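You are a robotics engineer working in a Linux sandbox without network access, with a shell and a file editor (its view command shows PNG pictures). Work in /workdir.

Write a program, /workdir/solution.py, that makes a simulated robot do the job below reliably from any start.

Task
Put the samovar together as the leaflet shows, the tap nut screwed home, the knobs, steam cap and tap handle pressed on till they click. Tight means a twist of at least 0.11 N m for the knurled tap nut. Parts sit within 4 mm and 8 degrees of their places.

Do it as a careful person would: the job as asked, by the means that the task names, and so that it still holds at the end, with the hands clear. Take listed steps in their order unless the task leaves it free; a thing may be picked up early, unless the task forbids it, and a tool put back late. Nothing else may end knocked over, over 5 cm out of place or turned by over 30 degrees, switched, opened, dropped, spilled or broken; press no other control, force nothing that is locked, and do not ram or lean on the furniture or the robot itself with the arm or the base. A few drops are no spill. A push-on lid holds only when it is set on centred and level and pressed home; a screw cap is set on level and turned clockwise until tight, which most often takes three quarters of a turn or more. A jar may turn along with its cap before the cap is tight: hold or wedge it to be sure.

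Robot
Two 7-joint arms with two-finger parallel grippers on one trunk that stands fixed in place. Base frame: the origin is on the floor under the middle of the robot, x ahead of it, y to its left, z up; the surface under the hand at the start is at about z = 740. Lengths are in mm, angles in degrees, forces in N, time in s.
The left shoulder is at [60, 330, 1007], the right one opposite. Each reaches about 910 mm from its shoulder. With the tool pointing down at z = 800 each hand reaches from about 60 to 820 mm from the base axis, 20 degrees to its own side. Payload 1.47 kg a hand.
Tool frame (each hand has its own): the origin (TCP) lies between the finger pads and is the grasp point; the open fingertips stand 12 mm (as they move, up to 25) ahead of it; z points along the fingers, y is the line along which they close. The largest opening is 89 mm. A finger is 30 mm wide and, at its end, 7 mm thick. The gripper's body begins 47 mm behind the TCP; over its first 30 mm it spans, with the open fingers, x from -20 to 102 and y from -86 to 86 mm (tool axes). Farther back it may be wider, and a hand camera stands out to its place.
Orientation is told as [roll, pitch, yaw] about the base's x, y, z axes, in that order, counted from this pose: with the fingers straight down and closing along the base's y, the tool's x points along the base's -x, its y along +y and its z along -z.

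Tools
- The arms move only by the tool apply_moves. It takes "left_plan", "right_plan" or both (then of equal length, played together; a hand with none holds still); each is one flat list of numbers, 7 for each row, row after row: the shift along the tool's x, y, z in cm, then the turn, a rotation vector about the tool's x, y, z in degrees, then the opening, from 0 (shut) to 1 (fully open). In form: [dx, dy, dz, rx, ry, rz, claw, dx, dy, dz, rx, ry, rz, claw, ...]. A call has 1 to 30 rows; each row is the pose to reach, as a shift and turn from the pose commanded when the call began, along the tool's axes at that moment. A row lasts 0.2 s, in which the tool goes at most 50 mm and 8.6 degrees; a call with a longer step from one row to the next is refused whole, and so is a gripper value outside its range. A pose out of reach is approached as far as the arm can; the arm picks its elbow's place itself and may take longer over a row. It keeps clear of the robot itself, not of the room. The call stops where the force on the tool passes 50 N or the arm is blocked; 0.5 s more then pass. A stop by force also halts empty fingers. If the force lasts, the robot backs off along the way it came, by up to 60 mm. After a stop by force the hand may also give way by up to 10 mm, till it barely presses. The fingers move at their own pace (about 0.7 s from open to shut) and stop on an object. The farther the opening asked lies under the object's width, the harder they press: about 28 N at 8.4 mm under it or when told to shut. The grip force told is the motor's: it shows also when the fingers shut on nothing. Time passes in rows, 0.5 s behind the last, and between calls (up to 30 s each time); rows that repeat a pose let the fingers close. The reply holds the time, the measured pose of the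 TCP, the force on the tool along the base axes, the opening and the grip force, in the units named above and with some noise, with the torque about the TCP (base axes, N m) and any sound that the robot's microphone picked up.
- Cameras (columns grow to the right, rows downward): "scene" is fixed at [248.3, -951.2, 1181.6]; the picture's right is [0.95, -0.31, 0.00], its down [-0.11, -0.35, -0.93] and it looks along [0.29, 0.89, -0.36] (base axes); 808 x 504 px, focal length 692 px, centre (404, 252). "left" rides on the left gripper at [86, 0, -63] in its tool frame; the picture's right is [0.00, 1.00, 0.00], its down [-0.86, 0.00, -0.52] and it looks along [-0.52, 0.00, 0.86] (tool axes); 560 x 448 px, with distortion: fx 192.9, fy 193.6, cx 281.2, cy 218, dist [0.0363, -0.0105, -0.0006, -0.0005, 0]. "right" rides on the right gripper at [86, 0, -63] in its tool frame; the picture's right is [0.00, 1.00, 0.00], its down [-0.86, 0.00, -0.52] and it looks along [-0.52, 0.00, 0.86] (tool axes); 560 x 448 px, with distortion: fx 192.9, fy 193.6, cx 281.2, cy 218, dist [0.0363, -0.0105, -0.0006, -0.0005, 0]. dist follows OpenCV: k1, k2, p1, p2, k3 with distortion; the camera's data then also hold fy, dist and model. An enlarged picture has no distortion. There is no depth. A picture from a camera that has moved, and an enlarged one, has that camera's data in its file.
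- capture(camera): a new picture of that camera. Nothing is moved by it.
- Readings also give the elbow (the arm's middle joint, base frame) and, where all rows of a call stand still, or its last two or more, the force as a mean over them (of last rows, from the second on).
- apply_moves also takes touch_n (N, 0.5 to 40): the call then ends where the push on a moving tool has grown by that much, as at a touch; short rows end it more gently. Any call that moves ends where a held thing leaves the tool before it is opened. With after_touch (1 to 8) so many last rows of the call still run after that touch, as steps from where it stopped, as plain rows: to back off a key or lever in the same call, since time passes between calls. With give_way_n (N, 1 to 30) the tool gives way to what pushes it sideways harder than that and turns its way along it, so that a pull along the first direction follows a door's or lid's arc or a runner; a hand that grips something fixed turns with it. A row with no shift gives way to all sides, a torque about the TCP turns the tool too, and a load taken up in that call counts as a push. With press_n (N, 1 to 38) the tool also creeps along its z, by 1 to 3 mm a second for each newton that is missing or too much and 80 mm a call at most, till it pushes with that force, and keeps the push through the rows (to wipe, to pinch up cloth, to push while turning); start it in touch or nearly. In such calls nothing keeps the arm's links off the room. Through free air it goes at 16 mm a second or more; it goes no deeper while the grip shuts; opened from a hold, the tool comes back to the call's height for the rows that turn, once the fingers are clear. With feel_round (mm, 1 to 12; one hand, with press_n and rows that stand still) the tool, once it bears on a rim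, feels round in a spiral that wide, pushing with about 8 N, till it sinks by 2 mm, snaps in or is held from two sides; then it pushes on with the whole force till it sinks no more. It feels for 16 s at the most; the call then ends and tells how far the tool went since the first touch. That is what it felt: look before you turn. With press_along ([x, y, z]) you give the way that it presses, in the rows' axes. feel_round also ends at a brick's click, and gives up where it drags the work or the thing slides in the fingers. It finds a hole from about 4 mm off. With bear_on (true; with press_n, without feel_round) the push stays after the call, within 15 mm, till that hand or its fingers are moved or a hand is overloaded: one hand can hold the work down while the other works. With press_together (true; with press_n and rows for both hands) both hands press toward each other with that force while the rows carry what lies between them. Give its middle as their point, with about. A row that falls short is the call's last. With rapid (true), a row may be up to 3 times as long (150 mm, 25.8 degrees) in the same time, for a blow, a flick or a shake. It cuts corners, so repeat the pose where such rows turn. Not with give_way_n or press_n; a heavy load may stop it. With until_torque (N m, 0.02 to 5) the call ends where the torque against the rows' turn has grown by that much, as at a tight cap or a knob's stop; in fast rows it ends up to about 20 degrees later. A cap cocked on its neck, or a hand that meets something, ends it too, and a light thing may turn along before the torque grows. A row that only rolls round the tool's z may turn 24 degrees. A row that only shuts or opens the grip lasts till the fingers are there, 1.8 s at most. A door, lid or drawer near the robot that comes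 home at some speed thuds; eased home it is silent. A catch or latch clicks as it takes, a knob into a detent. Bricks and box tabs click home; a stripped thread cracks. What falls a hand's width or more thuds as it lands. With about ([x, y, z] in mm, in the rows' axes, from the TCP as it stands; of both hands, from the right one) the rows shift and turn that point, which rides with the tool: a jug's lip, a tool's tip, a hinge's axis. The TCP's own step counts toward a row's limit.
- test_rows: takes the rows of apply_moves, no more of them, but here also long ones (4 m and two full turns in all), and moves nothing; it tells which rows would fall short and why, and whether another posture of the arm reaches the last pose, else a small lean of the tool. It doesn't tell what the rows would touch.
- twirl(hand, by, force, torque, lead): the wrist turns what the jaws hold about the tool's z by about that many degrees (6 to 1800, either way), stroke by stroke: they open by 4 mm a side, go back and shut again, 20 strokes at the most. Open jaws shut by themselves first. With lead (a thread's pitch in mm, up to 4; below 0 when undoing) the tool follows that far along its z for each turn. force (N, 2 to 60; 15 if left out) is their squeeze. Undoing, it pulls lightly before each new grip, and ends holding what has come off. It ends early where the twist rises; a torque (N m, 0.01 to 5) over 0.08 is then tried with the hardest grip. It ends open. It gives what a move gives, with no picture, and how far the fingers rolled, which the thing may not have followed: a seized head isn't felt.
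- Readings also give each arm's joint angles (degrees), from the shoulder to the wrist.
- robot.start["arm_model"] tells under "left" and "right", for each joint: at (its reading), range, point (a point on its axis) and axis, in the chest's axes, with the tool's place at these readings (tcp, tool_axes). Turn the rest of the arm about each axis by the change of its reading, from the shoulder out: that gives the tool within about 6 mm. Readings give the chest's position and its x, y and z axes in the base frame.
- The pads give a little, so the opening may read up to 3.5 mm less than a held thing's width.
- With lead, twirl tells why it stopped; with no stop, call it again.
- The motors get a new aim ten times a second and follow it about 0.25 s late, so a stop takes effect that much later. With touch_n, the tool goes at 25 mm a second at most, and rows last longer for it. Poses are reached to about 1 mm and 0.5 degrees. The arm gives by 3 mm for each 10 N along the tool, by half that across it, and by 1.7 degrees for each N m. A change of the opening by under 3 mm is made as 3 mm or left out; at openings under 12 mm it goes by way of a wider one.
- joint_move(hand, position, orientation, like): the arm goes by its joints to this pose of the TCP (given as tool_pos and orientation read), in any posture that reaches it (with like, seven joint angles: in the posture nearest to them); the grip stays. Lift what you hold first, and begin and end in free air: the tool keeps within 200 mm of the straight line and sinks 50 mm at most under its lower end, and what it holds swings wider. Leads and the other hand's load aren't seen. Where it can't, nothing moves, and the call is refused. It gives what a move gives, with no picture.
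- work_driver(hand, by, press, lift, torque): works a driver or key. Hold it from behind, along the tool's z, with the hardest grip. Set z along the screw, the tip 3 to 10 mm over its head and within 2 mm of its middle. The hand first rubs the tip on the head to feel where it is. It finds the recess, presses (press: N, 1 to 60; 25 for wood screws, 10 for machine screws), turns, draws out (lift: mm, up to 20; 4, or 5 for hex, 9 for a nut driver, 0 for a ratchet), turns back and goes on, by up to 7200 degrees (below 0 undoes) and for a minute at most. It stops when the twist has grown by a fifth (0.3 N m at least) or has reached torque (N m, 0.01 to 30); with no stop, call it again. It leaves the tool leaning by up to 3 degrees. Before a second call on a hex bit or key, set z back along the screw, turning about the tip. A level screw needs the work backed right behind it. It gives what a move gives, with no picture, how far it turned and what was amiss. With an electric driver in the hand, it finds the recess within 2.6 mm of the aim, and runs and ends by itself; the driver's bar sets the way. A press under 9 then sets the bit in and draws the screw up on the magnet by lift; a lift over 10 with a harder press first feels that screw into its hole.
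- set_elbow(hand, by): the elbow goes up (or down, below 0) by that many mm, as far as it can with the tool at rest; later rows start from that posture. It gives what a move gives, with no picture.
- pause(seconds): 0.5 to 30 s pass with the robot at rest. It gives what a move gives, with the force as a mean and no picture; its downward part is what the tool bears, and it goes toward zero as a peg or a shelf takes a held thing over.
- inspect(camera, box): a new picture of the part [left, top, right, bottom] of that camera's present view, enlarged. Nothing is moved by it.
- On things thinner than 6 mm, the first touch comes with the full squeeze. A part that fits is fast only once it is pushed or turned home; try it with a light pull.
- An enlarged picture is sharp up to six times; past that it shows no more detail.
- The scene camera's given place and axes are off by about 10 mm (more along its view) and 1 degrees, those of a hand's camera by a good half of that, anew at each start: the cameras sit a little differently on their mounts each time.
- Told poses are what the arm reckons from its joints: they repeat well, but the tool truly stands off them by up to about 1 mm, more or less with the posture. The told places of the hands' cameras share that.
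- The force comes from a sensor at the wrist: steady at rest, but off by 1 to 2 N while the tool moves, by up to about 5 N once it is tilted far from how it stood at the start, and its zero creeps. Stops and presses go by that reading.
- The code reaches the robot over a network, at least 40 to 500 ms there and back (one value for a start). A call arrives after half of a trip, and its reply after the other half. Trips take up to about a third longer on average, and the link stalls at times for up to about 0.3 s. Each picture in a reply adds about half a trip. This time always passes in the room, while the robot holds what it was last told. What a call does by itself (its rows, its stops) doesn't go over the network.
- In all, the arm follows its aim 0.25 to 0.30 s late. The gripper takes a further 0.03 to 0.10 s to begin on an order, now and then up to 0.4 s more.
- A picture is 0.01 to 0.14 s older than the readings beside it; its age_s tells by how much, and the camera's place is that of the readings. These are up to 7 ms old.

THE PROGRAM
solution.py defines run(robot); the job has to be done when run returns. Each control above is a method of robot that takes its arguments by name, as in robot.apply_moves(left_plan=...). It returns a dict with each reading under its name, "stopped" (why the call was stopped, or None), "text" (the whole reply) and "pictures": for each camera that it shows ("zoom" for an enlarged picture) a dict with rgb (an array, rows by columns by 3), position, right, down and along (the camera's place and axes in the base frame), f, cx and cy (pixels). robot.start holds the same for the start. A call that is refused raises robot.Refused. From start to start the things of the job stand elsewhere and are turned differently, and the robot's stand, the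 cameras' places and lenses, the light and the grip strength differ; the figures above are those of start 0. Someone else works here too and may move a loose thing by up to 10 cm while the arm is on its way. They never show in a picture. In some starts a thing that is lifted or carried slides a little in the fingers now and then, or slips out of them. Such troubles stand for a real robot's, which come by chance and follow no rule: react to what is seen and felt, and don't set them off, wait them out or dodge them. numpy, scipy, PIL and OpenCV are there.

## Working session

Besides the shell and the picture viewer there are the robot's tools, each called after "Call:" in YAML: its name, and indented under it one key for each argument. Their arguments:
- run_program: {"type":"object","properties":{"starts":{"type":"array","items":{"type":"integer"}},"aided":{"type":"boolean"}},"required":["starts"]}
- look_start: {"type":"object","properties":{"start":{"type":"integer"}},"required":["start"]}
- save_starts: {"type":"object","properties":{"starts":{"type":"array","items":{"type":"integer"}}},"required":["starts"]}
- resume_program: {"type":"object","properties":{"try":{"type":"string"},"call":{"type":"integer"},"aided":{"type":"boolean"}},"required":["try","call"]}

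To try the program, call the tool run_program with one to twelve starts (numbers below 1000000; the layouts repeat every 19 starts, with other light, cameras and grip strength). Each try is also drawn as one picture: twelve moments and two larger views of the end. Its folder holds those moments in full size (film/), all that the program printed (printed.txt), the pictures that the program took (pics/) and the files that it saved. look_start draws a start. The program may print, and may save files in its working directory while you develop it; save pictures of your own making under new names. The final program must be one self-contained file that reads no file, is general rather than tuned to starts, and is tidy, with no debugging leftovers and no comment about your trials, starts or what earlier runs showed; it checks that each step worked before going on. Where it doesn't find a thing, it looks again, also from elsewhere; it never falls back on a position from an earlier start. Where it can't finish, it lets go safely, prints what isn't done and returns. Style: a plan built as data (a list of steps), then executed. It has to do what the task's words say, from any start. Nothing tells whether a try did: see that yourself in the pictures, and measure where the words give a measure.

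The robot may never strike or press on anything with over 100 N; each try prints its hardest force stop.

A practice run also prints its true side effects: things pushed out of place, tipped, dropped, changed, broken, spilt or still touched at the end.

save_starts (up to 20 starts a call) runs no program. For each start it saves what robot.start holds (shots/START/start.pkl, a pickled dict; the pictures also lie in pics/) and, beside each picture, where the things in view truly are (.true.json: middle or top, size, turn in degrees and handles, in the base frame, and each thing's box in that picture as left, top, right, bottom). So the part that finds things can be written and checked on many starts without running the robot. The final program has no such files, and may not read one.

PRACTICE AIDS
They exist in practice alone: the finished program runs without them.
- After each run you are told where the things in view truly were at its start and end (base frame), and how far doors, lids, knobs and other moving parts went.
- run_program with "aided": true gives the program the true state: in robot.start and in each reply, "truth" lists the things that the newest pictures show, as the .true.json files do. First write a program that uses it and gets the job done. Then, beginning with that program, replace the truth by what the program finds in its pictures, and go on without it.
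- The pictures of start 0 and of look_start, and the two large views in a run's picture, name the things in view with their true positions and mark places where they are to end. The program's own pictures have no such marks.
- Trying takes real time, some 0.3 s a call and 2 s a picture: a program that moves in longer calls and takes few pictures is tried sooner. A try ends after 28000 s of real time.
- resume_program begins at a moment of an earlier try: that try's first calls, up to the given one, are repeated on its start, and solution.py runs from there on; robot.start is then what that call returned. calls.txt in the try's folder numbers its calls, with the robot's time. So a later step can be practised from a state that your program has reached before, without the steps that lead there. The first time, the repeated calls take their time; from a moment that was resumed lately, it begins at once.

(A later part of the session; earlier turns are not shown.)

```bash
cd /workdir && cat src/a_geometry.py src/b_parts.py
```

```text
"""Put the samovar together as the leaflet shows.

The parts are described as turned shapes.  Their edges are fitted to the hand cameras' pictures,
on the trays, in the fingers and on the samovar.  PLAN lists the leaflet's steps; each is picked,
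carried, seated and checked before the next begins.  Lengths are in mm, angles in degrees.
"""
from dataclasses import dataclass, field
from itertools import product

import cv2
import numpy as np
from scipy.optimize import least_squares
from scipy.spatial import KDTree
from scipy.spatial.transform import Rotation

TABLE_Z = 740.0
TRAY_FLOOR = 4.0
FULL_OPENING = 88.8
EX, EY, EZ = np.eye(3)


# ---------------------------------------------------------------- poses

def unit(v):
    return v / np.maximum(np.linalg.norm(v, axis=-1, keepdims=True), 1e-9)


def turn(axis, degrees):
    return cv2.Rodrigues(np.radians(np.asarray(axis, float) * degrees))[0]


def rotvec(rotation):
    return Rotation.from_matrix(rotation).as_rotvec(degrees=True)


def angle_between(a, b):
    return float(np.degrees(np.arctan2(np.linalg.norm(np.cross(a, b)), np.dot(a, b))))


def swing(a, b):
    """The shortest rotation that takes direction a to direction b."""
    axis = np.cross(a, b)
    return turn(unit(axis) if np.linalg.norm(axis) > 1e-9 else EX, angle_between(a, b))


def heading(v):
    return float(np.degrees(np.arctan2(v[1], v[0])))


def wrapped(degrees):
    return (degrees + 180.0) % 360.0 - 180.0


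def pose(position=(0, 0, 0), rotation=None):
    matrix = np.eye(4)
    matrix[:3, 3] = position
    if rotation is not None:
        matrix[:3, :3] = rotation
    return matrix


def inverse(frame):
    return pose(-frame[:3, :3].T @ frame[:3, 3], frame[:3, :3].T)


def carry(frame, points):
    return np.asarray(points, float) @ frame[:3, :3].T + frame[:3, 3]


def local(frame, points):
    return (np.asarray(points, float) - frame[:3, 3]) @ frame[:3, :3]


def shifted(frame, shift):
    return pose(frame[:3, 3] + shift, frame[:3, :3])


def nudged(frame, step):
    """The frame shifted by step[:3] and turned about its own origin by the vector step[3:]."""
    return pose(frame[:3, 3] + step[:3], turn(step[3:], 1.0) @ frame[:3, :3])


def turned(frame, point, rotation):
    return pose(point, rotation) @ pose(-np.asarray(point)) @ frame


def difference(frame, origin):
    return np.r_[frame[:3, 3] - origin[:3, 3], rotvec(frame[:3, :3] @ origin[:3, :3].T)]


# ---------------------------------------------------------------- shapes

class Lathe:
    """A solid of revolution.  Its closed profile of (radius, height) runs up the outside."""

    def __init__(self, profile, colour, at=(0, 0, 0), axis=EZ, crease=24.0, drawn=True):
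        self.colour, self.crease, self.drawn = colour, crease, drawn
        self.frame = pose(at, swing(EZ, unit(np.asarray(axis, float))))
        self.start = np.array(profile, float)
        self.run = np.roll(self.start, -1, axis=0) - self.start
        self.length = np.linalg.norm(self.run, axis=1)
        self.normal = unit(self.run[:, ::-1] * [1, -1])
        self.real = 2 * self.start[:, 0] + self.run[:, 0] > 0
        before = np.roll(self.normal, 1, axis=0)
        self.bend = np.degrees(np.arctan2(
            before[:, 0] * self.normal[:, 1] - before[:, 1] * self.normal[:, 0],
            (before * self.normal).sum(1)))
        self.middle = (self.start[:, 1].min() + self.start[:, 1].max()) / 2
        self.reach = np.linalg.norm(self.start - [0, self.middle], axis=1).max()

    @staticmethod
    def spun(flat, azimuth):
        radius, height, azimuth = np.broadcast_arrays(flat[..., 0], flat[..., 1], azimuth)
        return np.stack([radius * np.cos(azimuth), radius * np.sin(azimuth), height], -1)

    def edges(self, eye, spacing):
        """Points, tangents and an outline flag along the outlines and creases that face the eye."""
        away, azimuth = np.hypot(eye[0], eye[1]), np.arctan2(eye[1], eye[0])
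        gain = self.normal[:, 0] * away
        bias = (self.normal * ([0, eye[2]] - self.start)).sum(1)
        found = [np.zeros((0, 7))]
        for i, corner in enumerate(self.start):
            if corner[0] > 0:
                around = np.linspace(0, 2 * np.pi, int(max(10, 6.3 * corner[0] / spacing)), False)
                facing = [gain[k] * np.cos(around) + bias[k] > 0 for k in (i - 1, i)]
                outline = (facing[0] ^ facing[1]) & (self.bend[i] > 0)
                keep = outline | (facing[0] & facing[1] & (abs(self.bend[i]) > self.crease))
                around = around[keep] + azimuth
                found.append(np.c_[self.spun(corner, around),
                                   self.spun(EX[:2], around + np.pi / 2), outline[keep]])
            if self.real[i] and abs(bias[i]) < abs(gain[i]):
                count = int(max(1, self.length[i] / spacing))
                flat = corner + np.outer((np.arange(count) + 0.5) / count, self.run[i])
                for side in (-1, 1):
                    around = azimuth + side * np.arccos(-bias[i] / gain[i])
                    tangent = self.spun(self.run[i] / self.length[i], np.full(count, around))
                    found.append(np.c_[self.spun(flat, around), tangent, np.ones(count)])
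        found = np.vstack(found)
        return found[:, :3], found[:, 3:6], found[:, 6] > 0

    def hides(self, eye, points):
        """Whether the solid lies between the eye and each point."""
        rays = unit(eye - points)
        hidden = np.linalg.norm(np.cross(EZ * self.middle - points, rays), axis=1) < self.reach
        p, d = points[hidden], rays[hidden]
        start, run, normal = self.start[self.real], self.run[self.real], self.normal[self.real]
        level = (normal * start).sum(1) - np.outer(p[:, 2], normal[:, 1])
        slope = -np.outer(d[:, 2], normal[:, 1])
        square = normal[:, 0] ** 2
        a = np.outer((d[:, :2] ** 2).sum(1), square) - slope ** 2
        b = np.outer((p[:, :2] * d[:, :2]).sum(1), square) - level * slope
        c = np.outer((p[:, :2] ** 2).sum(1), square) - level ** 2
        a[np.abs(a) < 1e-12] = 1e-12
        discriminant = b * b - a * c
        root = np.sqrt(np.maximum(discriminant, 0))
        distance = np.linalg.norm(eye - p, axis=1)[:, None]
        hit = np.zeros(len(p), bool)
        for t in ((-b - root) / a, (-b + root) / a):
            radial = np.hypot(p[:, :1] + t * d[:, :1], p[:, 1:2] + t * d[:, 1:2]) - start[:, 0]
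            axial = p[:, 2:] + t * d[:, 2:] - start[:, 1]
            along = (radial * run[:, 0] + axial * run[:, 1]) / (run ** 2).sum(1)
            off = np.abs(radial * normal[:, 0] + axial * normal[:, 1])
            hit |= ((t > 0.8) & (t < distance) & (along >= 0) & (along <= 1) & (off < 0.01)).any(1)
        hidden[hidden] = hit
        return hidden

    def skin(self, spacing):
        """Points and normals spread evenly over the surface."""
        points, normals = [], []
        for i in np.flatnonzero(self.real):
            count = int(np.ceil(self.length[i] / spacing))
            for flat in self.start[i] + np.outer((np.arange(count) + 0.5) / count, self.run[i]):
                around = np.linspace(0, 2 * np.pi, int(max(4, 6.3 * flat[0] / spacing)), False)
                points.append(self.spun(flat, around + i))
                normals.append(self.spun(self.normal[i], around + i))
        return carry(self.frame, np.vstack(points)), np.vstack(normals) @ self.frame[:3, :3].T

    def corners(self, spacing):
        """Points round each convex corner of the profile."""
        return carry(self.frame, np.vstack([
            self.spun(flat, np.linspace(0, 2 * np.pi, 4 * int(3 + 1.3 * flat[0] / spacing), False))
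            for flat in self.start[(self.bend > 0) & (self.start[:, 0] > 0)]]))


def rod(a, b, radius, colour, drawn=True):
    axis = np.subtract(b, a)
    length = np.linalg.norm(axis)
    return Lathe([(0, 0), (radius, 0), (radius, length), (0, length)], colour, a, axis, drawn=drawn)


def torus(at, axis, radius, thickness, colour):
    around = np.linspace(0, 2 * np.pi, 12, False)
    return Lathe(np.c_[radius + thickness * np.cos(around), thickness * np.sin(around)],
                 colour, at, axis, crease=90.0)


class Shape:
    """A part's shape: lathes in the part's own frame, whose origin is the middle of its foot."""

    def __init__(self, *lathes):
        self.lathes = lathes
        corners = np.vstack([lathe.corners(5.0) for lathe in lathes])
        self.height = corners[:, 2].max()
        self.centre = EZ * self.height / 2
        self.radius = np.linalg.norm(corners - self.centre, axis=1).max()
        skins = [lathe.skin(np.clip(self.radius / 7, 2.5, 7.0)) for lathe in lathes]
        self.skin, self.normals = (np.vstack(parts) for parts in zip(*skins))
        self.colours = np.repeat([lathe.colour for lathe in lathes], [len(s[0]) for s in skins])
        self.cloud = np.vstack([corners, self.skin])

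    def hides(self, eye, points):
        hidden = np.zeros(len(points), bool)
        for lathe in self.lathes:
            hidden[~hidden] = lathe.hides(local(lathe.frame, eye), local(lathe.frame, points[~hidden]))
        return hidden

    def edges(self, eye, spacing):
        found = []
        for lathe in self.lathes:
            if lathe.drawn:
                points, tangents, outline = lathe.edges(local(lathe.frame, eye), spacing)
                found.append((carry(lathe.frame, points), tangents @ lathe.frame[:3, :3].T, outline))
        return [np.concatenate(parts) for parts in zip(*found)]


def tip_ahead(opening):
    """How far the fingertips stand ahead of the TCP: they swing on links 55 mm long."""
    return float(np.sqrt(55.0 ** 2 - (opening / 2 - 9.0) ** 2) - 30.0)


def hand_boxes(opening):
    """The hand as boxes (low corner, high corner) in the tool frame; the pads come first."""
    y, tip = opening / 2, tip_ahead(opening)
    finger = [((-15.5, y, tip - 38), (15.5, y + 6.5, tip)),
              ((-8, y, tip - 52), (8, y + 12.5, tip - 8)),
              ((-15, min(y + 4, 40), -47), (15, y + 17, tip - 40)),
              ((-8, y + 10, -50), (8, y + 32, tip - 52)),
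              ((-7, 30, -85), (7, min(y + 51, 86), tip - 59 - min(opening / 3, 10)))]
    boxes = []
    for low, high in finger:
        boxes += [(low, high), ((low[0], -high[1], low[2]), (high[0], -low[1], high[2]))]
    boxes += [((-21, -49, -85), (21, 49, -47)), ((-30, -25, -85), (30, 25, -47)),
              ((-37, -48, -180), (37, 48, -85)), ((-56, -17, -118), (-30, 17, -82)),
              ((72, -15, -100), (109, 15, -62)), ((30, -10, -125), (88, 10, -85)),
              ((-55, -55, -290), (55, 55, -180))]
    return np.array(boxes, float)


def needed_lift(tool, boxes, cloud, margin, least=-np.inf):
    """How far the tool has to rise till its boxes keep the margin from the cloud, and from then on."""
    boxes = boxes + [[-margin], [margin]]
    middles, halves = carry(tool, boxes.mean(1)), np.ptp(boxes, axis=1) @ np.abs(tool[:3, :3].T) / 2
    cloud = cloud[((cloud > (middles - halves).min(0) + [0, 0, least])
                   & (cloud < (middles + halves).max(0) + [0, 0, np.inf])).all(1)]
    x, y, z = cloud.T.copy()
    down, lift = 1e-9 - tool[2, :3], least
    for (low, high), middle, half in zip(boxes, middles, halves):
        near = (np.abs(x - middle[0]) < half[0]) & (np.abs(y - middle[1]) < half[1]) & (z > middle[2] - half[2] + lift)
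        if near.any():
            points = local(tool, cloud[near])
            first, second = (low - points) / down, (high - points) / down
            enter, leave = np.minimum(first, second).max(1), np.maximum(first, second).min(1)
            lift = leave[enter < leave].max(initial=lift)
    return lift


def lowest(tool, boxes):
    return tool[2, 3] + (boxes * tool[2, :3]).min(1).sum(1).min()


# ---------------------------------------------------------------- the parts

BRASS, COPPER, BLACK, PALE = range(4)

# Places on the body, whose tap points along its -y, and on the lid, whose vent does too.
RING_AT = np.array([0.0, -143.0, 0.0])
TAP_AT = np.array([0.0, -118.3, 0.0])
FORK_X, FORK_Y, FORK_Z = 104.2, 27.0, 130.3
PIN_X, VENT_Y, BOSS_Z = 52.0, -50.0, 12.0


def chain(points, radius, colour):
    return [rod(a, b, radius, colour) for a, b in zip(points, points[1:])]


def fork(side, y):
    return [rod((side * 64, y, 125), (side * 112, y, 125), 2.8, BRASS, drawn=False),
            *[rod((side * x, y, 128), (side * x, y, 137), 1.9, BRASS) for x in (FORK_X - 6, FORK_X + 6)]]


def stud(at, boss, radius, top):
    return Lathe([(0, 9), (boss, 9), (boss, BOSS_Z), (radius, BOSS_Z), (radius, top - 0.8),
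                  (radius - 0.8, top), (0, top)], BRASS, at)


SHAPES = {
    "body": Shape(
        Lathe([(0, 5), (46, 5), (46, 11), (27, 21), (27, 36.4), (44.9, 44.7), (60.5, 60.9), (68.1, 74.9),
               (71.7, 93.8), (71.6, 111), (70.5, 126), (66.2, 150), (63, 150), (68.5, 110), (66, 80),
               (57, 62), (47, 52), (26, 52), (26, 59), (24, 59), (22, 55), (22, 52), (0, 52)],
              BRASS, crease=40.0),
        Lathe([(0, 43.5), (4.4, 43.5), (5.4, 57.6), (10, 62), (10, 88), (8, 88), (7, 87), (7, 66), (0, 66)],
              BRASS, TAP_AT),
        Lathe([(22.8, 4), (25.2, 4), (25.2, 7.2), (23, 7.2)], BRASS, RING_AT),
        rod((0, -66, 73.5), (0, -110, 73.5), 6, BRASS),
        *[rod((0, y, 0), (0, y, 4), radius, BRASS, drawn=False) for y, radius in ((0, 70), (-80, 55), (-141, 44))],
        *[lathe for side, y in product((-1, 1), (-FORK_Y, FORK_Y)) for lathe in fork(side, y)]),
    "drip bowl": Shape(Lathe([(0, 0), (21.5, 0), (22, 5), (27.9, 13.7), (29, 27), (27, 27), (26.3, 14.7),
                              (20, 5), (0, 5)], COPPER, crease=35.0)),
    "tap cone": Shape(Lathe([(0, 0), (5, 0), (6.5, 1.5), (6.5, 22), (5, 22), (5, 45), (4, 46), (0, 46)], PALE)),
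    "tap nut": Shape(Lathe([(10.5, 0), (13.5, 0), (13.5, 12), (5.5, 12), (5.5, 9), (10.5, 9)], BRASS)),
    "tap handle": Shape(Lathe([(0, 13), (5.2, 13), (5.2, 0), (8.5, 0), (8.5, 16), (0, 16)], BRASS),
                        torus((0, 0, 27), EY, 12.8, 3.1, BRASS)),
    "grip": Shape(Lathe([(0, 9), (6.6, 9), (8.9, 13), (8.9, 49), (6.6, 53), (0, 53)], COPPER, crease=50.0),
                  rod((0, 0, 0), (0, 0, 9), 2.7, PALE), rod((0, 0, 53), (0, 0, 62), 2.7, PALE)),
    "fire tube": Shape(Lathe([(18.5, 0), (21, 0), (21, 140), (18.5, 140)], COPPER)),
    "basket": Shape(Lathe([(0, 0), (17.5, 0), (17.5, 35), (15.5, 35), (15.5, 3), (3, 3), (3, 62), (6.4, 64),
                           (6.4, 74), (4.4, 76), (0, 76)], BLACK)),
    "lid": Shape(Lathe([(22, 0), (62, 0), (62, 5), (68, 5), (68, 8.7), (26, 16), (26, 30), (22, 30)], BRASS),
                 stud((-PIN_X, 0, 0), 7, 2.8, 22), stud((PIN_X, 0, 0), 7, 2.8, 22),
                 stud((0, VENT_Y, 0), 8.5, 5.2, 20)),
    "steam cap": Shape(Lathe([(0, 9), (5.4, 9), (5.4, 0), (8.5, 0), (8.5, 10), (5, 14), (0, 14)], COPPER)),
    "knob": Shape(Lathe([(0, 11), (3, 11), (3, 0), (7, 0), (7, 5.5), (10, 11), (10, 18), (6, 22), (0, 22)], BLACK)),
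    "crown": Shape(Lathe([(22, 0), (25, 0), (25, 17.5), (36, 28), (36, 39.5), (38, 42), (35.5, 42), (33, 32),
                          (22, 32), (22, 17), (17, 14), (17, 10), (22, 10)], BRASS)),
    "teapot": Shape(
        Lathe([(0, 0), (30, 0), (30, 6), (40, 15.8), (43.7, 28), (42.2, 39.4), (35.4, 51.9), (27, 59),
               (27, 70), (23.5, 70), (23.5, 58), (40, 28), (0, 4)], PALE, crease=50.0),
        *chain([(40, 0, 21), (56, 0, 32), (62, 0, 50), (70, 0, 61)], 5.0, PALE),
        *chain([(-34, 0, 51), (-57, 0, 53), (-68, 0, 40), (-62, 0, 23), (-38, 0, 14)], 4.3, PALE)),
    "strainer": Shape(Lathe([(0, 0), (19.2, 0), (22.5, 36), (26.5, 36), (26.5, 45), (22, 45), (20.4, 44), (18, 3),
                             (0, 3)], PALE, crease=40.0)),
    "teapot lid": Shape(Lathe([(0, 0), (19.3, 0), (19.3, 6), (26, 6), (26, 8.7), (5, 15.2), (8.3, 22),
                               (8.2, 26.3), (4.5, 30), (0, 30)], PALE, crease=60.0)),
}

# The tray of the small parts has a round nest and two pairs of rails.
FITTINGS_AT = (-95.0, -25.0, TRAY_FLOOR)
FITTINGS = Shape(Lathe([(7, 0), (12, 0), (12, 8), (7, 8)], PALE),
                 *[rod((-14, y, 2), (14, y, 2), 1.6, PALE) for y in (57.5, 72.5, 112.5, 127.5)])
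```

```bash
cd /workdir && cat src/c_vision.py src/d_search.py
```

```text
# ---------------------------------------------------------------- seeing

BINS = 8


@dataclass(eq=False)
class Thing:
    name: str
    shape: Shape
    frame: np.ndarray = None
    seated: bool = False
    astray: bool = False

    @property
    def centre(self):
        return carry(self.frame, self.shape.centre)

    @property
    def lean(self):
        return angle_between(self.frame[:3, 2], EZ)

    @property
    def cloud(self):
        return carry(self.frame, self.shape.cloud)

    def at(self, frame):
        return Thing(self.name, self.shape, frame)


def told_camera(picture):
    u, _, v = np.linalg.svd(np.transpose([picture["right"], picture["down"], picture["along"]]))
    return pose(picture["position"], u @ v)


@dataclass(eq=False)
class Mount:
    """A hand camera's told place on the tool, and its true place relative to the told one."""
    told: np.ndarray
    error: np.ndarray = field(default_factory=pose)
    balance: np.ndarray = field(default_factory=lambda: np.ones(3))


def stitched(pictures):
    """One picture out of several enlarged ones that were taken from the same place."""
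    f = float(np.mean([picture["f"] for picture in pictures]))
    spans = np.array([(np.array([(0, 0), p["rgb"].shape[1::-1]]) - [p["cx"], p["cy"]]) * f / p["f"]
                      for p in pictures])
    low = spans[:, 0].min(0) + 8
    size = tuple((spans[:, 1].max(0) - 8 - low).astype(int))
    total = weight = 1e-9
    for picture, span in zip(pictures, spans):
        scale = f / picture["f"]
        warp = np.c_[np.eye(2) * scale, span[0] - low + (scale - 1) / 2]
        share = np.outer(*[np.bartlett(n) + 1e-3 for n in picture["rgb"].shape[:2]]).astype(np.float32)
        rgb, share = (cv2.warpAffine(image, warp, size, flags=cv2.INTER_CUBIC, borderMode=cv2.BORDER_REPLICATE)
                      for image in (np.ascontiguousarray(picture["rgb"]), share))
        total, weight = total + rgb * share[..., None] ** 2, weight + share[..., None] ** 2
    return {**pictures[-1], "rgb": np.rint(total / weight), "f": f, "cx": -low[0], "cy": -low[1]}


class View:
    """An enlarged picture of a hand camera."""

    def __init__(self, picture, mount, opening):
        self.rgb = np.ascontiguousarray(picture["rgb"], np.uint8)
        self.size = np.array(self.rgb.shape[1::-1])
        self.f = float(picture["f"])
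        self.middle = np.array([picture["cx"], picture["cy"]]) - 0.5
        self.told, self.mount, self.opening = told_camera(picture), mount, opening
        self.wobble = np.zeros(6)
        self.tones = cv2.GaussianBlur(5 * (self.rgb + np.float32(10)) ** 0.7, (0, 0), 0.9)
        self._edge_distances = self._colours = None

    @property
    def tool(self):
        return self.told @ inverse(self.mount.told)

    @property
    def camera(self):
        return nudged(self.told @ self.mount.error, self.wobble)

    @property
    def eye(self):
        return self.camera[:3, 3]

    def pixels(self, points):
        seen = local(self.camera, points)
        return self.middle + self.f * seen[..., :2] / np.maximum(seen[..., 2:], 1e-3)

    def rays(self, pixels):
        flat = (np.asarray(pixels, float) - self.middle) / self.f
        return np.concatenate([flat, np.ones_like(flat[..., :1])], -1) @ self.camera[:3, :3].T

    def on_level(self, pixels, height):
        rays, eye = self.rays(pixels), self.eye
        return eye + rays * (height - eye[2]) / np.minimum(rays[..., 2:], -1e-3)

    def holds(self, pixels, border=3):
        return ((pixels >= border) & (pixels < self.size - 1 - border)).all(-1)

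    def scale(self, point):
        """Pixels to the mm at that point."""
        return self.f / max(local(self.camera, point)[2], 20.0)

    def behind_hand(self, points):
        eye = local(self.tool, self.eye)
        rays = (local(self.tool, points) - eye)[:, None, None] + 1e-9
        crossings = (hand_boxes(self.opening)[:12] + [[-1.5], [1.5]] - eye) / rays
        enter, leave = crossings.min(2).max(2), crossings.max(2).min(2)
        return ((enter < leave) & (enter < 1) & (leave > 0)).any(1)

    def sees(self, points, things):
        """Whether each point is in the picture, hidden neither by the hand nor by the things."""
        clear, eye = self.holds(self.pixels(points)), self.eye
        clear[clear] = ~self.behind_hand(points[clear])
        rays = unit(points - eye)
        for thing in things:
            near = clear & (np.linalg.norm(np.cross(thing.centre - eye, rays), axis=1) < thing.shape.radius)
            if near.any():
                clear[near] = ~thing.shape.hides(local(thing.frame, eye), local(thing.frame, points[near]))
        return clear

    def edges_of(self, thing, others=(), spacing=6.0):
        """The thing's visible edge points, and the edges' normals in the picture."""
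        spacing = np.clip(spacing / self.scale(thing.centre), thing.shape.radius / 60, thing.shape.radius / 6)
        points, tangents, outline = thing.shape.edges(local(thing.frame, self.eye), spacing)
        points, tangents = carry(thing.frame, points), tangents @ thing.frame[:3, :3].T
        clear = self.sees(points, [thing] + [other for other in others if other is not thing])
        along = unit(self.pixels(points[clear] + 0.1 * tangents[clear]) - self.pixels(points[clear]))
        return points[clear], along[:, ::-1] * [1, -1], outline[clear]

    def sample(self, image, pixels):
        return cv2.remap(image, pixels.astype(np.float32), None, cv2.INTER_LINEAR,
                         borderMode=cv2.BORDER_REPLICATE)

    def steps_across(self, pixels, normals, reach):
        """The three strongest steps in tone along each normal: their offsets and their weights."""
        offsets = np.arange(-reach - 2, reach + 3)
        line = pixels[:, None] + offsets[:, None] * normals[:, None]
        aside = (normals[:, ::-1] * [1, -1])[:, None]
        tones = sum(self.sample(self.tones, line + k * aside) for k in (-1.5, 0, 1.5)) / 3
        slope = np.linalg.norm(tones[:, 2:] - tones[:, :-2], axis=2) / 2
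        before, here, after = slope[:, :-2], slope[:, 1:-1], slope[:, 2:]
        peaks = np.where((here >= before) & (here > after) & (here > 1.2), here, 0)
        fine = offsets[2:-2] + 0.5 * (after - before) / np.maximum(2 * here - before - after, 1e-6)
        best = np.argsort(-peaks, axis=1)[:, :3]
        strength = np.take_along_axis(peaks, best, 1)
        return (np.where(strength > 0, np.take_along_axis(fine, best, 1), 1e4),
                strength ** 2 / (strength ** 2 + 4.0 ** 2))

    @property
    def edge_distances(self):
        """For each direction, the distance to the nearest edge that runs so, in quarter pixels."""
        if self._edge_distances is None:
            tones = cv2.GaussianBlur(self.tones, (0, 0), 0.7)
            dx, dy = (cv2.Sobel(tones, cv2.CV_32F, k, 1 - k) for k in (1, 0))
            channel = np.argmax(dx * dx + dy * dy, axis=2)[..., None]
            dx, dy = (np.take_along_axis(d, channel, 2)[..., 0] for d in (dx, dy))
            low = max(9.0, 2.0 * np.percentile(np.hypot(dx, dy), 40))
            edges = cv2.Canny((4 * dx).astype(np.int16), (4 * dy).astype(np.int16),
                              4 * low, 8 * low, L2gradient=True) > 0
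            direction = np.arctan2(dy, dx) / np.pi * BINS
            maps = []
            for k in range(BINS):
                alike = edges & (np.abs((direction - k + BINS / 2) % BINS - BINS / 2) < 1.0)
                distance = cv2.distanceTransform((~alike).astype(np.uint8), cv2.DIST_L2, 3)
                maps.append(np.minimum(distance, 63).astype(np.float32) * 4)
            self._edge_distances = np.array(maps).astype(np.uint8)
        return self._edge_distances

    def colour_distance(self, points, colour):
        """How many pixels each point lies from a patch of that colour."""
        if self._colours is None:
            smooth = cv2.GaussianBlur(self.rgb.astype(np.float32), (0, 0), 1.0) * self.mount.balance
            hue, saturation, value = cv2.split(cv2.cvtColor(smooth.astype(np.float32), cv2.COLOR_RGB2HSV))
            hue, chroma = wrapped(hue), saturation * value
            glare = (value > 0.9 * np.percentile(value, 99.9)) & (saturation < 0.25)
            masks = {BRASS: glare | (hue < 85) & (chroma > 12) & (((hue > 36) & (saturation > 0.25))
                                                                  | ((hue > 12) & (saturation > 0.68))),
                     COPPER: (hue > -25) & (chroma > 10) & (((hue < 21) & (saturation > 0.2))
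                                                            | ((hue < 30) & (saturation > 0.55))),
                     BLACK: (value < 120) & (chroma < 14 + 0.15 * value),
                     PALE: (value > 50) & (saturation < 0.25)}
            self._colours = np.array([
                np.minimum(cv2.distanceTransform(1 - cv2.medianBlur(masks[k].astype(np.uint8), 3),
                                                 cv2.DIST_L2, 3), 255) for k in sorted(masks)], np.uint8)
        pixels = np.rint(np.clip(self.pixels(points), 0, self.size - 1)).astype(int)
        return self._colours[colour, pixels[:, 1], pixels[:, 0]]

    def edge_support(self, points, normals, slack):
        """How well each edge point lies on an edge of the picture, from 0 to 1."""
        pixels = np.rint(np.clip(self.pixels(points), 0, self.size - 1)).astype(int)
        direction = np.rint(np.arctan2(normals[:, 1], normals[:, 0]) / np.pi * BINS).astype(int) % BINS
        falloff = np.exp(-0.5 * (np.arange(256, dtype=np.float32) / 4 / slack) ** 2)
        return falloff[self.edge_distances[direction, pixels[..., 1], pixels[..., 0]]]


def edge_rows(view, points, normals, pivot):
    """How far the edge points move across their edges, in pixels, per mm and degree of the thing."""
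    camera = view.camera
    seen = local(camera, points)
    pull = np.c_[normals, -(normals * seen[:, :2]).sum(1) / seen[:, 2]] * view.f / seen[:, 2:]
    pull = pull @ camera[:3, :3].T
    return np.c_[pull, np.radians(np.cross(points - pivot, pull))]


def fit(things, views, spread, others=(), reaches=(2.0, 1.2, 0.7, 0.4), mount=None, pivot=None):
    """Move the things until their edges lie on those in the views.

    spread tells how far they may be from where they are now, along and about the pivot's axes.
    With a mount, that camera's true place is fitted along with them.
    """
    pivots = [pose(thing.centre) if pivot is None else pivot for thing in things]
    expected = [inverse(about) @ thing.frame for about, thing in zip(pivots, things)]
    moves = np.zeros((len(things), 6))
    slack = np.concatenate([*[spread] * len(things), *[[0.3] * 3 + [0.04] * 3 if mount else [1e-3] * 6] * len(views),
                            [8.0] * 3 + [0.8] * 3 if mount else [1e-3] * 6])
    for reach in reaches:
        matches = []
        for (i, thing), (j, view) in product(enumerate(things), enumerate(views)):
            points, normals, _ = view.edges_of(thing, others)
            if len(points) > 8:
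                scale, pixels = view.scale(thing.centre), view.pixels(points)
                span = int(np.clip(reach * scale, 2, 40))
                offsets, weights = view.steps_across(pixels, normals, span)
                worth = min(1.0, 40 / len(points)) / (0.2 + (0.2 * scale) ** 2 + (span / 8) ** 2)
                matches.append((i, j, local(thing.frame, points), normals, span,
                                (pixels * normals).sum(1)[:, None] + offsets, worth * weights))
        for _ in range(5):
            normal = np.diag(slack ** -2.0)
            drift = np.concatenate([*moves, *[view.wobble * bool(mount) for view in views],
                                    difference(mount.error, pose()) if mount else np.zeros(6)])
            push = -drift / slack ** 2
            for i, j, own, normals, span, found, weights in matches:
                view, points = views[j], carry(things[i].frame, own)
                misses = found - (view.pixels(points) * normals).sum(1)[:, None]
                trust = weights / (1 + (misses / (0.5 + span / 3)) ** 2) ** 2
                miss = np.take_along_axis(misses, trust.argmax(1)[:, None], 1)[:, 0]
                by_thing = edge_rows(view, points, normals, carry(pivots[i], moves[i, :3]))
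                by_camera = -edge_rows(view, points, normals, view.eye)
                rows = np.c_[by_thing @ np.kron(np.eye(2), pivots[i][:3, :3]), by_camera,
                             by_camera @ np.kron(np.eye(2), view.told[:3, :3])]
                where = (6 * np.array([[i], [len(things) + j], [len(things) + len(views)]]) + range(6)).ravel()
                weighted = rows.T * trust.max(1)
                normal[np.ix_(where, where)] += weighted @ rows
                push[where] += weighted @ miss
            steps = np.linalg.solve(normal, push).reshape(-1, 6)
            moves += steps[:len(things)]
            for thing, about, move, frame in zip(things, pivots, moves, expected):
                thing.frame = about @ nudged(pose(), move) @ frame
            if mount:
                for view, step in zip(views, steps[len(things):]):
                    view.wobble = view.wobble + step
                mount.error = nudged(mount.error, steps[-1])


# ---------------------------------------------------------------- finding things

TRAY_SIZE, TRAY_CORNER, TRAY_EDGE_Z, TRAY_RIM_Z = np.array([300.8, 280.8]), 14.0, 3.0, 8.0
ON_A_LEVEL = [4.0, 4.0, 0.7, 0.3, 0.3, 8.0]
LYING = [4.0, 4.0, 0.4, 1.0, 1.0, 8.0]
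ANY_WAY = [4.0, 4.0, 3.0, 8.0, 8.0, 8.0]


def blueness(view):
    red, _, blue = cv2.split(cv2.GaussianBlur(view.rgb.astype(np.float32), (0, 0), 1.2))
    return (blue - red) / (blue + red + 20)


def tray_region(view, near):
    """The outline, in pixels, of the tray-sized blue patch that lies nearest to a point."""
    mask = cv2.morphologyEx((blueness(view) > 0.08).astype(np.uint8), cv2.MORPH_OPEN, np.ones((5, 5)))
    patches = []
    for outline in cv2.findContours(mask, cv2.RETR_EXTERNAL, cv2.CHAIN_APPROX_SIMPLE)[0]:
        ground = view.on_level(outline[:, 0], TABLE_Z + TRAY_FLOOR)[:, :2].astype(np.float32)
        middle, sides, _ = cv2.minAreaRect(ground)
        if cv2.contourArea(ground) > 0.2 * TRAY_SIZE.prod() and max(sides) < 1.5 * TRAY_SIZE[0]:
            patches.append((np.linalg.norm(np.subtract(middle, near[:2])), np.array(middle), outline))
    distance, middle, outline = min(patches, key=lambda patch: patch[0], default=(np.inf, None, None))
    return (middle, outline) if distance < 320 else (None, None)


def tray_border(view, near):
    """Pixels where the tray's blue meets the table's wood."""
    _, outline = tray_region(view, near)
    if outline is None:
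        return np.zeros((0, 2))
    blue = blueness(view)
    band = cv2.polylines(np.zeros(blue.shape, np.uint8), [cv2.convexHull(outline)], True, 1, 21)
    wood = np.percentile(blue[band > 0], 20)
    cool = (blue > 0.4 * wood).astype(np.uint8)
    border = cool - cv2.erode(cool, cv2.getStructuringElement(cv2.MORPH_CROSS, (3, 3)))
    for beside, size in ((blue > 0.08, 13), (blue < 0.65 * wood, 9)):
        border &= cv2.dilate(beside.astype(np.uint8), np.ones((size, size)))
    return np.argwhere(border & band)[::5, ::-1]


def beyond_tray(tray, points):
    """How far the points lie outside the tray's outline; negative inside."""
    out = np.abs(local(tray, points)[..., :2]) - TRAY_SIZE / 2 + TRAY_CORNER
    return np.linalg.norm(np.maximum(out, 0), axis=-1) + np.minimum(out.max(-1), 0) - TRAY_CORNER


def fit_tray(views, middle):
    """Fit the tray's place and, with it, how the camera of these views sits on its mount."""
    mount, borders = views[0].mount, [tray_border(view, middle) for view in views]

    def misses(x):
        mount.error = nudged(pose(), x[:6])
        ground = np.vstack([view.on_level(b, TABLE_Z + TRAY_EDGE_Z) for view, b in zip(views, borders)])
        return np.r_[beyond_tray(pose([*x[6:8], TABLE_Z], turn(EZ, x[8])), ground), x[:3] / 8, x[3:6]]

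    fits = []
    for yaw in (0, 30, 60, 90, 120, 150):
        fits.append(least_squares(misses, np.r_[np.zeros(6), middle, yaw], loss="cauchy", f_scale=6, max_nfev=25))
    best = min(fits, key=lambda result: result.cost)
    for scale in (2.0, 0.7):
        best = least_squares(misses, best.x, loss="cauchy", f_scale=scale)
    on_outline = np.abs(misses(best.x)) < 2.0
    yaw = (best.x[8] + 90) % 180 - 90
    return pose([*best.x[6:8], TABLE_Z], turn(EZ, yaw)) if on_outline.sum() > 200 else None


def likeness(thing, views, others=()):
    """How well the views bear out the thing in its place, from 0 to 1; None if they don't show it."""
    edges, weights, colours = [], [], []
    for view in views:
        points, normals, outline = view.edges_of(thing, others)
        if len(points) > 12:
            edges.append(view.edge_support(points, normals, max(1.1, 0.35 * view.scale(thing.centre))))
            weights.append(np.where(outline, 1.0, 0.4))
            every = slice(None, None, 1 + len(thing.shape.skin) // 300)
            skin = carry(thing.frame, thing.shape.skin[every])
            seen = view.sees(skin, [thing, *others])
            colours.append(view.colour_distance(skin[seen], thing.shape.colours[every][seen]) < 1.5)
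    if not edges:
        return None
    colours = np.concatenate(colours)
    tint = min(1.0, 0.6 + colours.sum() / max(len(colours), 1))
    return tint * float(np.average(np.concatenate(edges), weights=np.concatenate(weights)))


def shift_scores(thing, views, shifts, step, others=()):
    """The summed support of the thing's edges for each shift of it, and the most that it could be."""
    total, count = np.zeros(len(shifts)), 8.0
    for view in views:
        points, normals, outline = view.edges_of(thing, others, spacing=7.0)
        every = slice(None, None, 1 + len(points) // 150)
        weights = np.where(outline[every], 1.0, 0.4)
        slack = max(1.2, 0.6 * step * view.scale(thing.centre))
        total += view.edge_support(points[every] + shifts[:, None], normals[every], slack) @ weights
        count += weights.sum()
    return total, count


def grid(half, step, axes=(EX, EY)):
    line = step * np.arange(-round(half / step), round(half / step) + 1)
    return np.array(list(product(line, repeat=len(axes)))) @ np.array(axes)


def settle(thing, views, spread, others=(), half=4.0, axes=(EX, EY), turns=(np.eye(3),), pivot=None):
    """Search round the thing's supposed pose, fit it there and tell its likeness."""
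    step = max(0.7, half / 10)
    shifts, tried = grid(half, step, axes), []
    for rotation in turns:
        frame = turned(thing.frame, thing.centre if pivot is None else pivot[:3, 3], rotation)
        support, most = shift_scores(thing.at(frame), views, shifts, step, others)
        evidence = support - 0.25 * most - 0.01 * most * np.linalg.norm(shifts, axis=1) / half
        tried.append((evidence.max(), shifted(frame, shifts[evidence.argmax()])))
    thing.frame = max(tried, key=lambda item: item[0])[1]
    fit([thing], views, spread, others, pivot=pivot)
    return likeness(thing, views, others) or 0.0


def resting_ways(shape):
    """The rotations in which a shape can rest on a level, upright first, each with its height."""
    side = np.c_[shape.cloud[:, 1], shape.cloud[:, 2]]
    hull = cv2.approxPolyDP(cv2.convexHull(side.astype(np.float32)), 0.3, True)[:, 0].astype(float)
    weight = shape.skin.mean(0)[1:]
    ways = []
    for a, b in zip(hull, np.roll(hull, -1, axis=0)):
        down = unit(a + (b - a) * np.dot(weight - a, b - a) / np.dot(b - a, b - a) - weight)
        if 0 < np.dot(weight - a, b - a) < np.dot(b - a, b - a) and down[0] < 0.02 and np.linalg.norm(b - a) > 7:
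            ways.append(np.degrees(np.arctan2(abs(down[0]), -down[1])))
    return [turn(EX, tilt) for tilt in sorted(set(np.round(ways)))]


def search(thing, views, tilts, middle, half, floor, others):
    """Where round a point the views show this kind of thing best: (likeness, frame), best first."""
    shape, step, cell = thing.shape, np.clip(thing.shape.radius / 8, 2.0, 5.0), 80.0
    round_shape = Shape(shape.lathes[0])
    guesses = []
    for tilt, corner in product(tilts, grid(half, cell) + [*middle[:2], 0]):
        standing = abs(tilt[2, 2]) > 0.99
        centres = corner + grid(cell / 2, step)
        centres[:, 2] = floor(centres) - ((shape.cloud - shape.centre) @ tilt[2]).min()
        votes, shown = np.zeros((2, len(centres)))
        for view in views:
            if view.sees(centres[len(centres) // 2][None], ())[0]:
                held = view.holds(view.pixels(centres))
                shown += held
                votes += held & (view.colour_distance(centres, shape.colours[0])
                                 < min(0.7 * shape.radius, 25 if standing else 8) * view.scale(centres[0]))
        centres = centres[(votes > 0.6 * shown) & (shown >= min(2, len(views)))]
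        for other in others:
            centres = centres[~inside(other, centres)]
        for yaw in (0,) if standing else range(0, 360, 15):
            if len(centres):
                frame = pose(centres.mean(0), turn(EZ, yaw) @ tilt) @ pose(-shape.centre)
                shifts = centres - centres.mean(0)
                support, most = shift_scores(Thing("", round_shape if standing else shape, frame), views, shifts, step)
                guesses.append((support.max() / most, thing.at(shifted(frame, shifts[support.argmax()]))))
    found, visited = [], []
    for _, guess in sorted(guesses, key=lambda item: -item[0]):
        if len(visited) < 6 and sum(np.linalg.norm(guess.centre - seen) < 15 for seen in visited) < 2:
            visited.append(guess.centre)
            standing = abs(guess.frame[2, 2]) > 0.99
            yaws = range(0, 360, 4) if standing and len(shape.lathes) > 1 and len(visited) < 3 else (0,)
            score = settle(guess, views, ON_A_LEVEL if standing else LYING, others, half=step * 0.7,
                           turns=[turn(EZ, yaw) for yaw in (yaws if standing else (-8, -4, 0, 4, 8))])
            found.append((score, guess.frame))
    return sorted(found, key=lambda item: -item[0])


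def inside(thing, points):
    """Whether the points lie in the cylinder round the thing's main lathe."""
    own, profile = local(thing.frame, points), thing.shape.lathes[0].start
    return ((np.hypot(own[:, 0], own[:, 1]) < profile[:, 0].max() + 2)
            & (own[:, 2] > -3) & (own[:, 2] < thing.shape.height + 5) & (thing.name != "body"))
```

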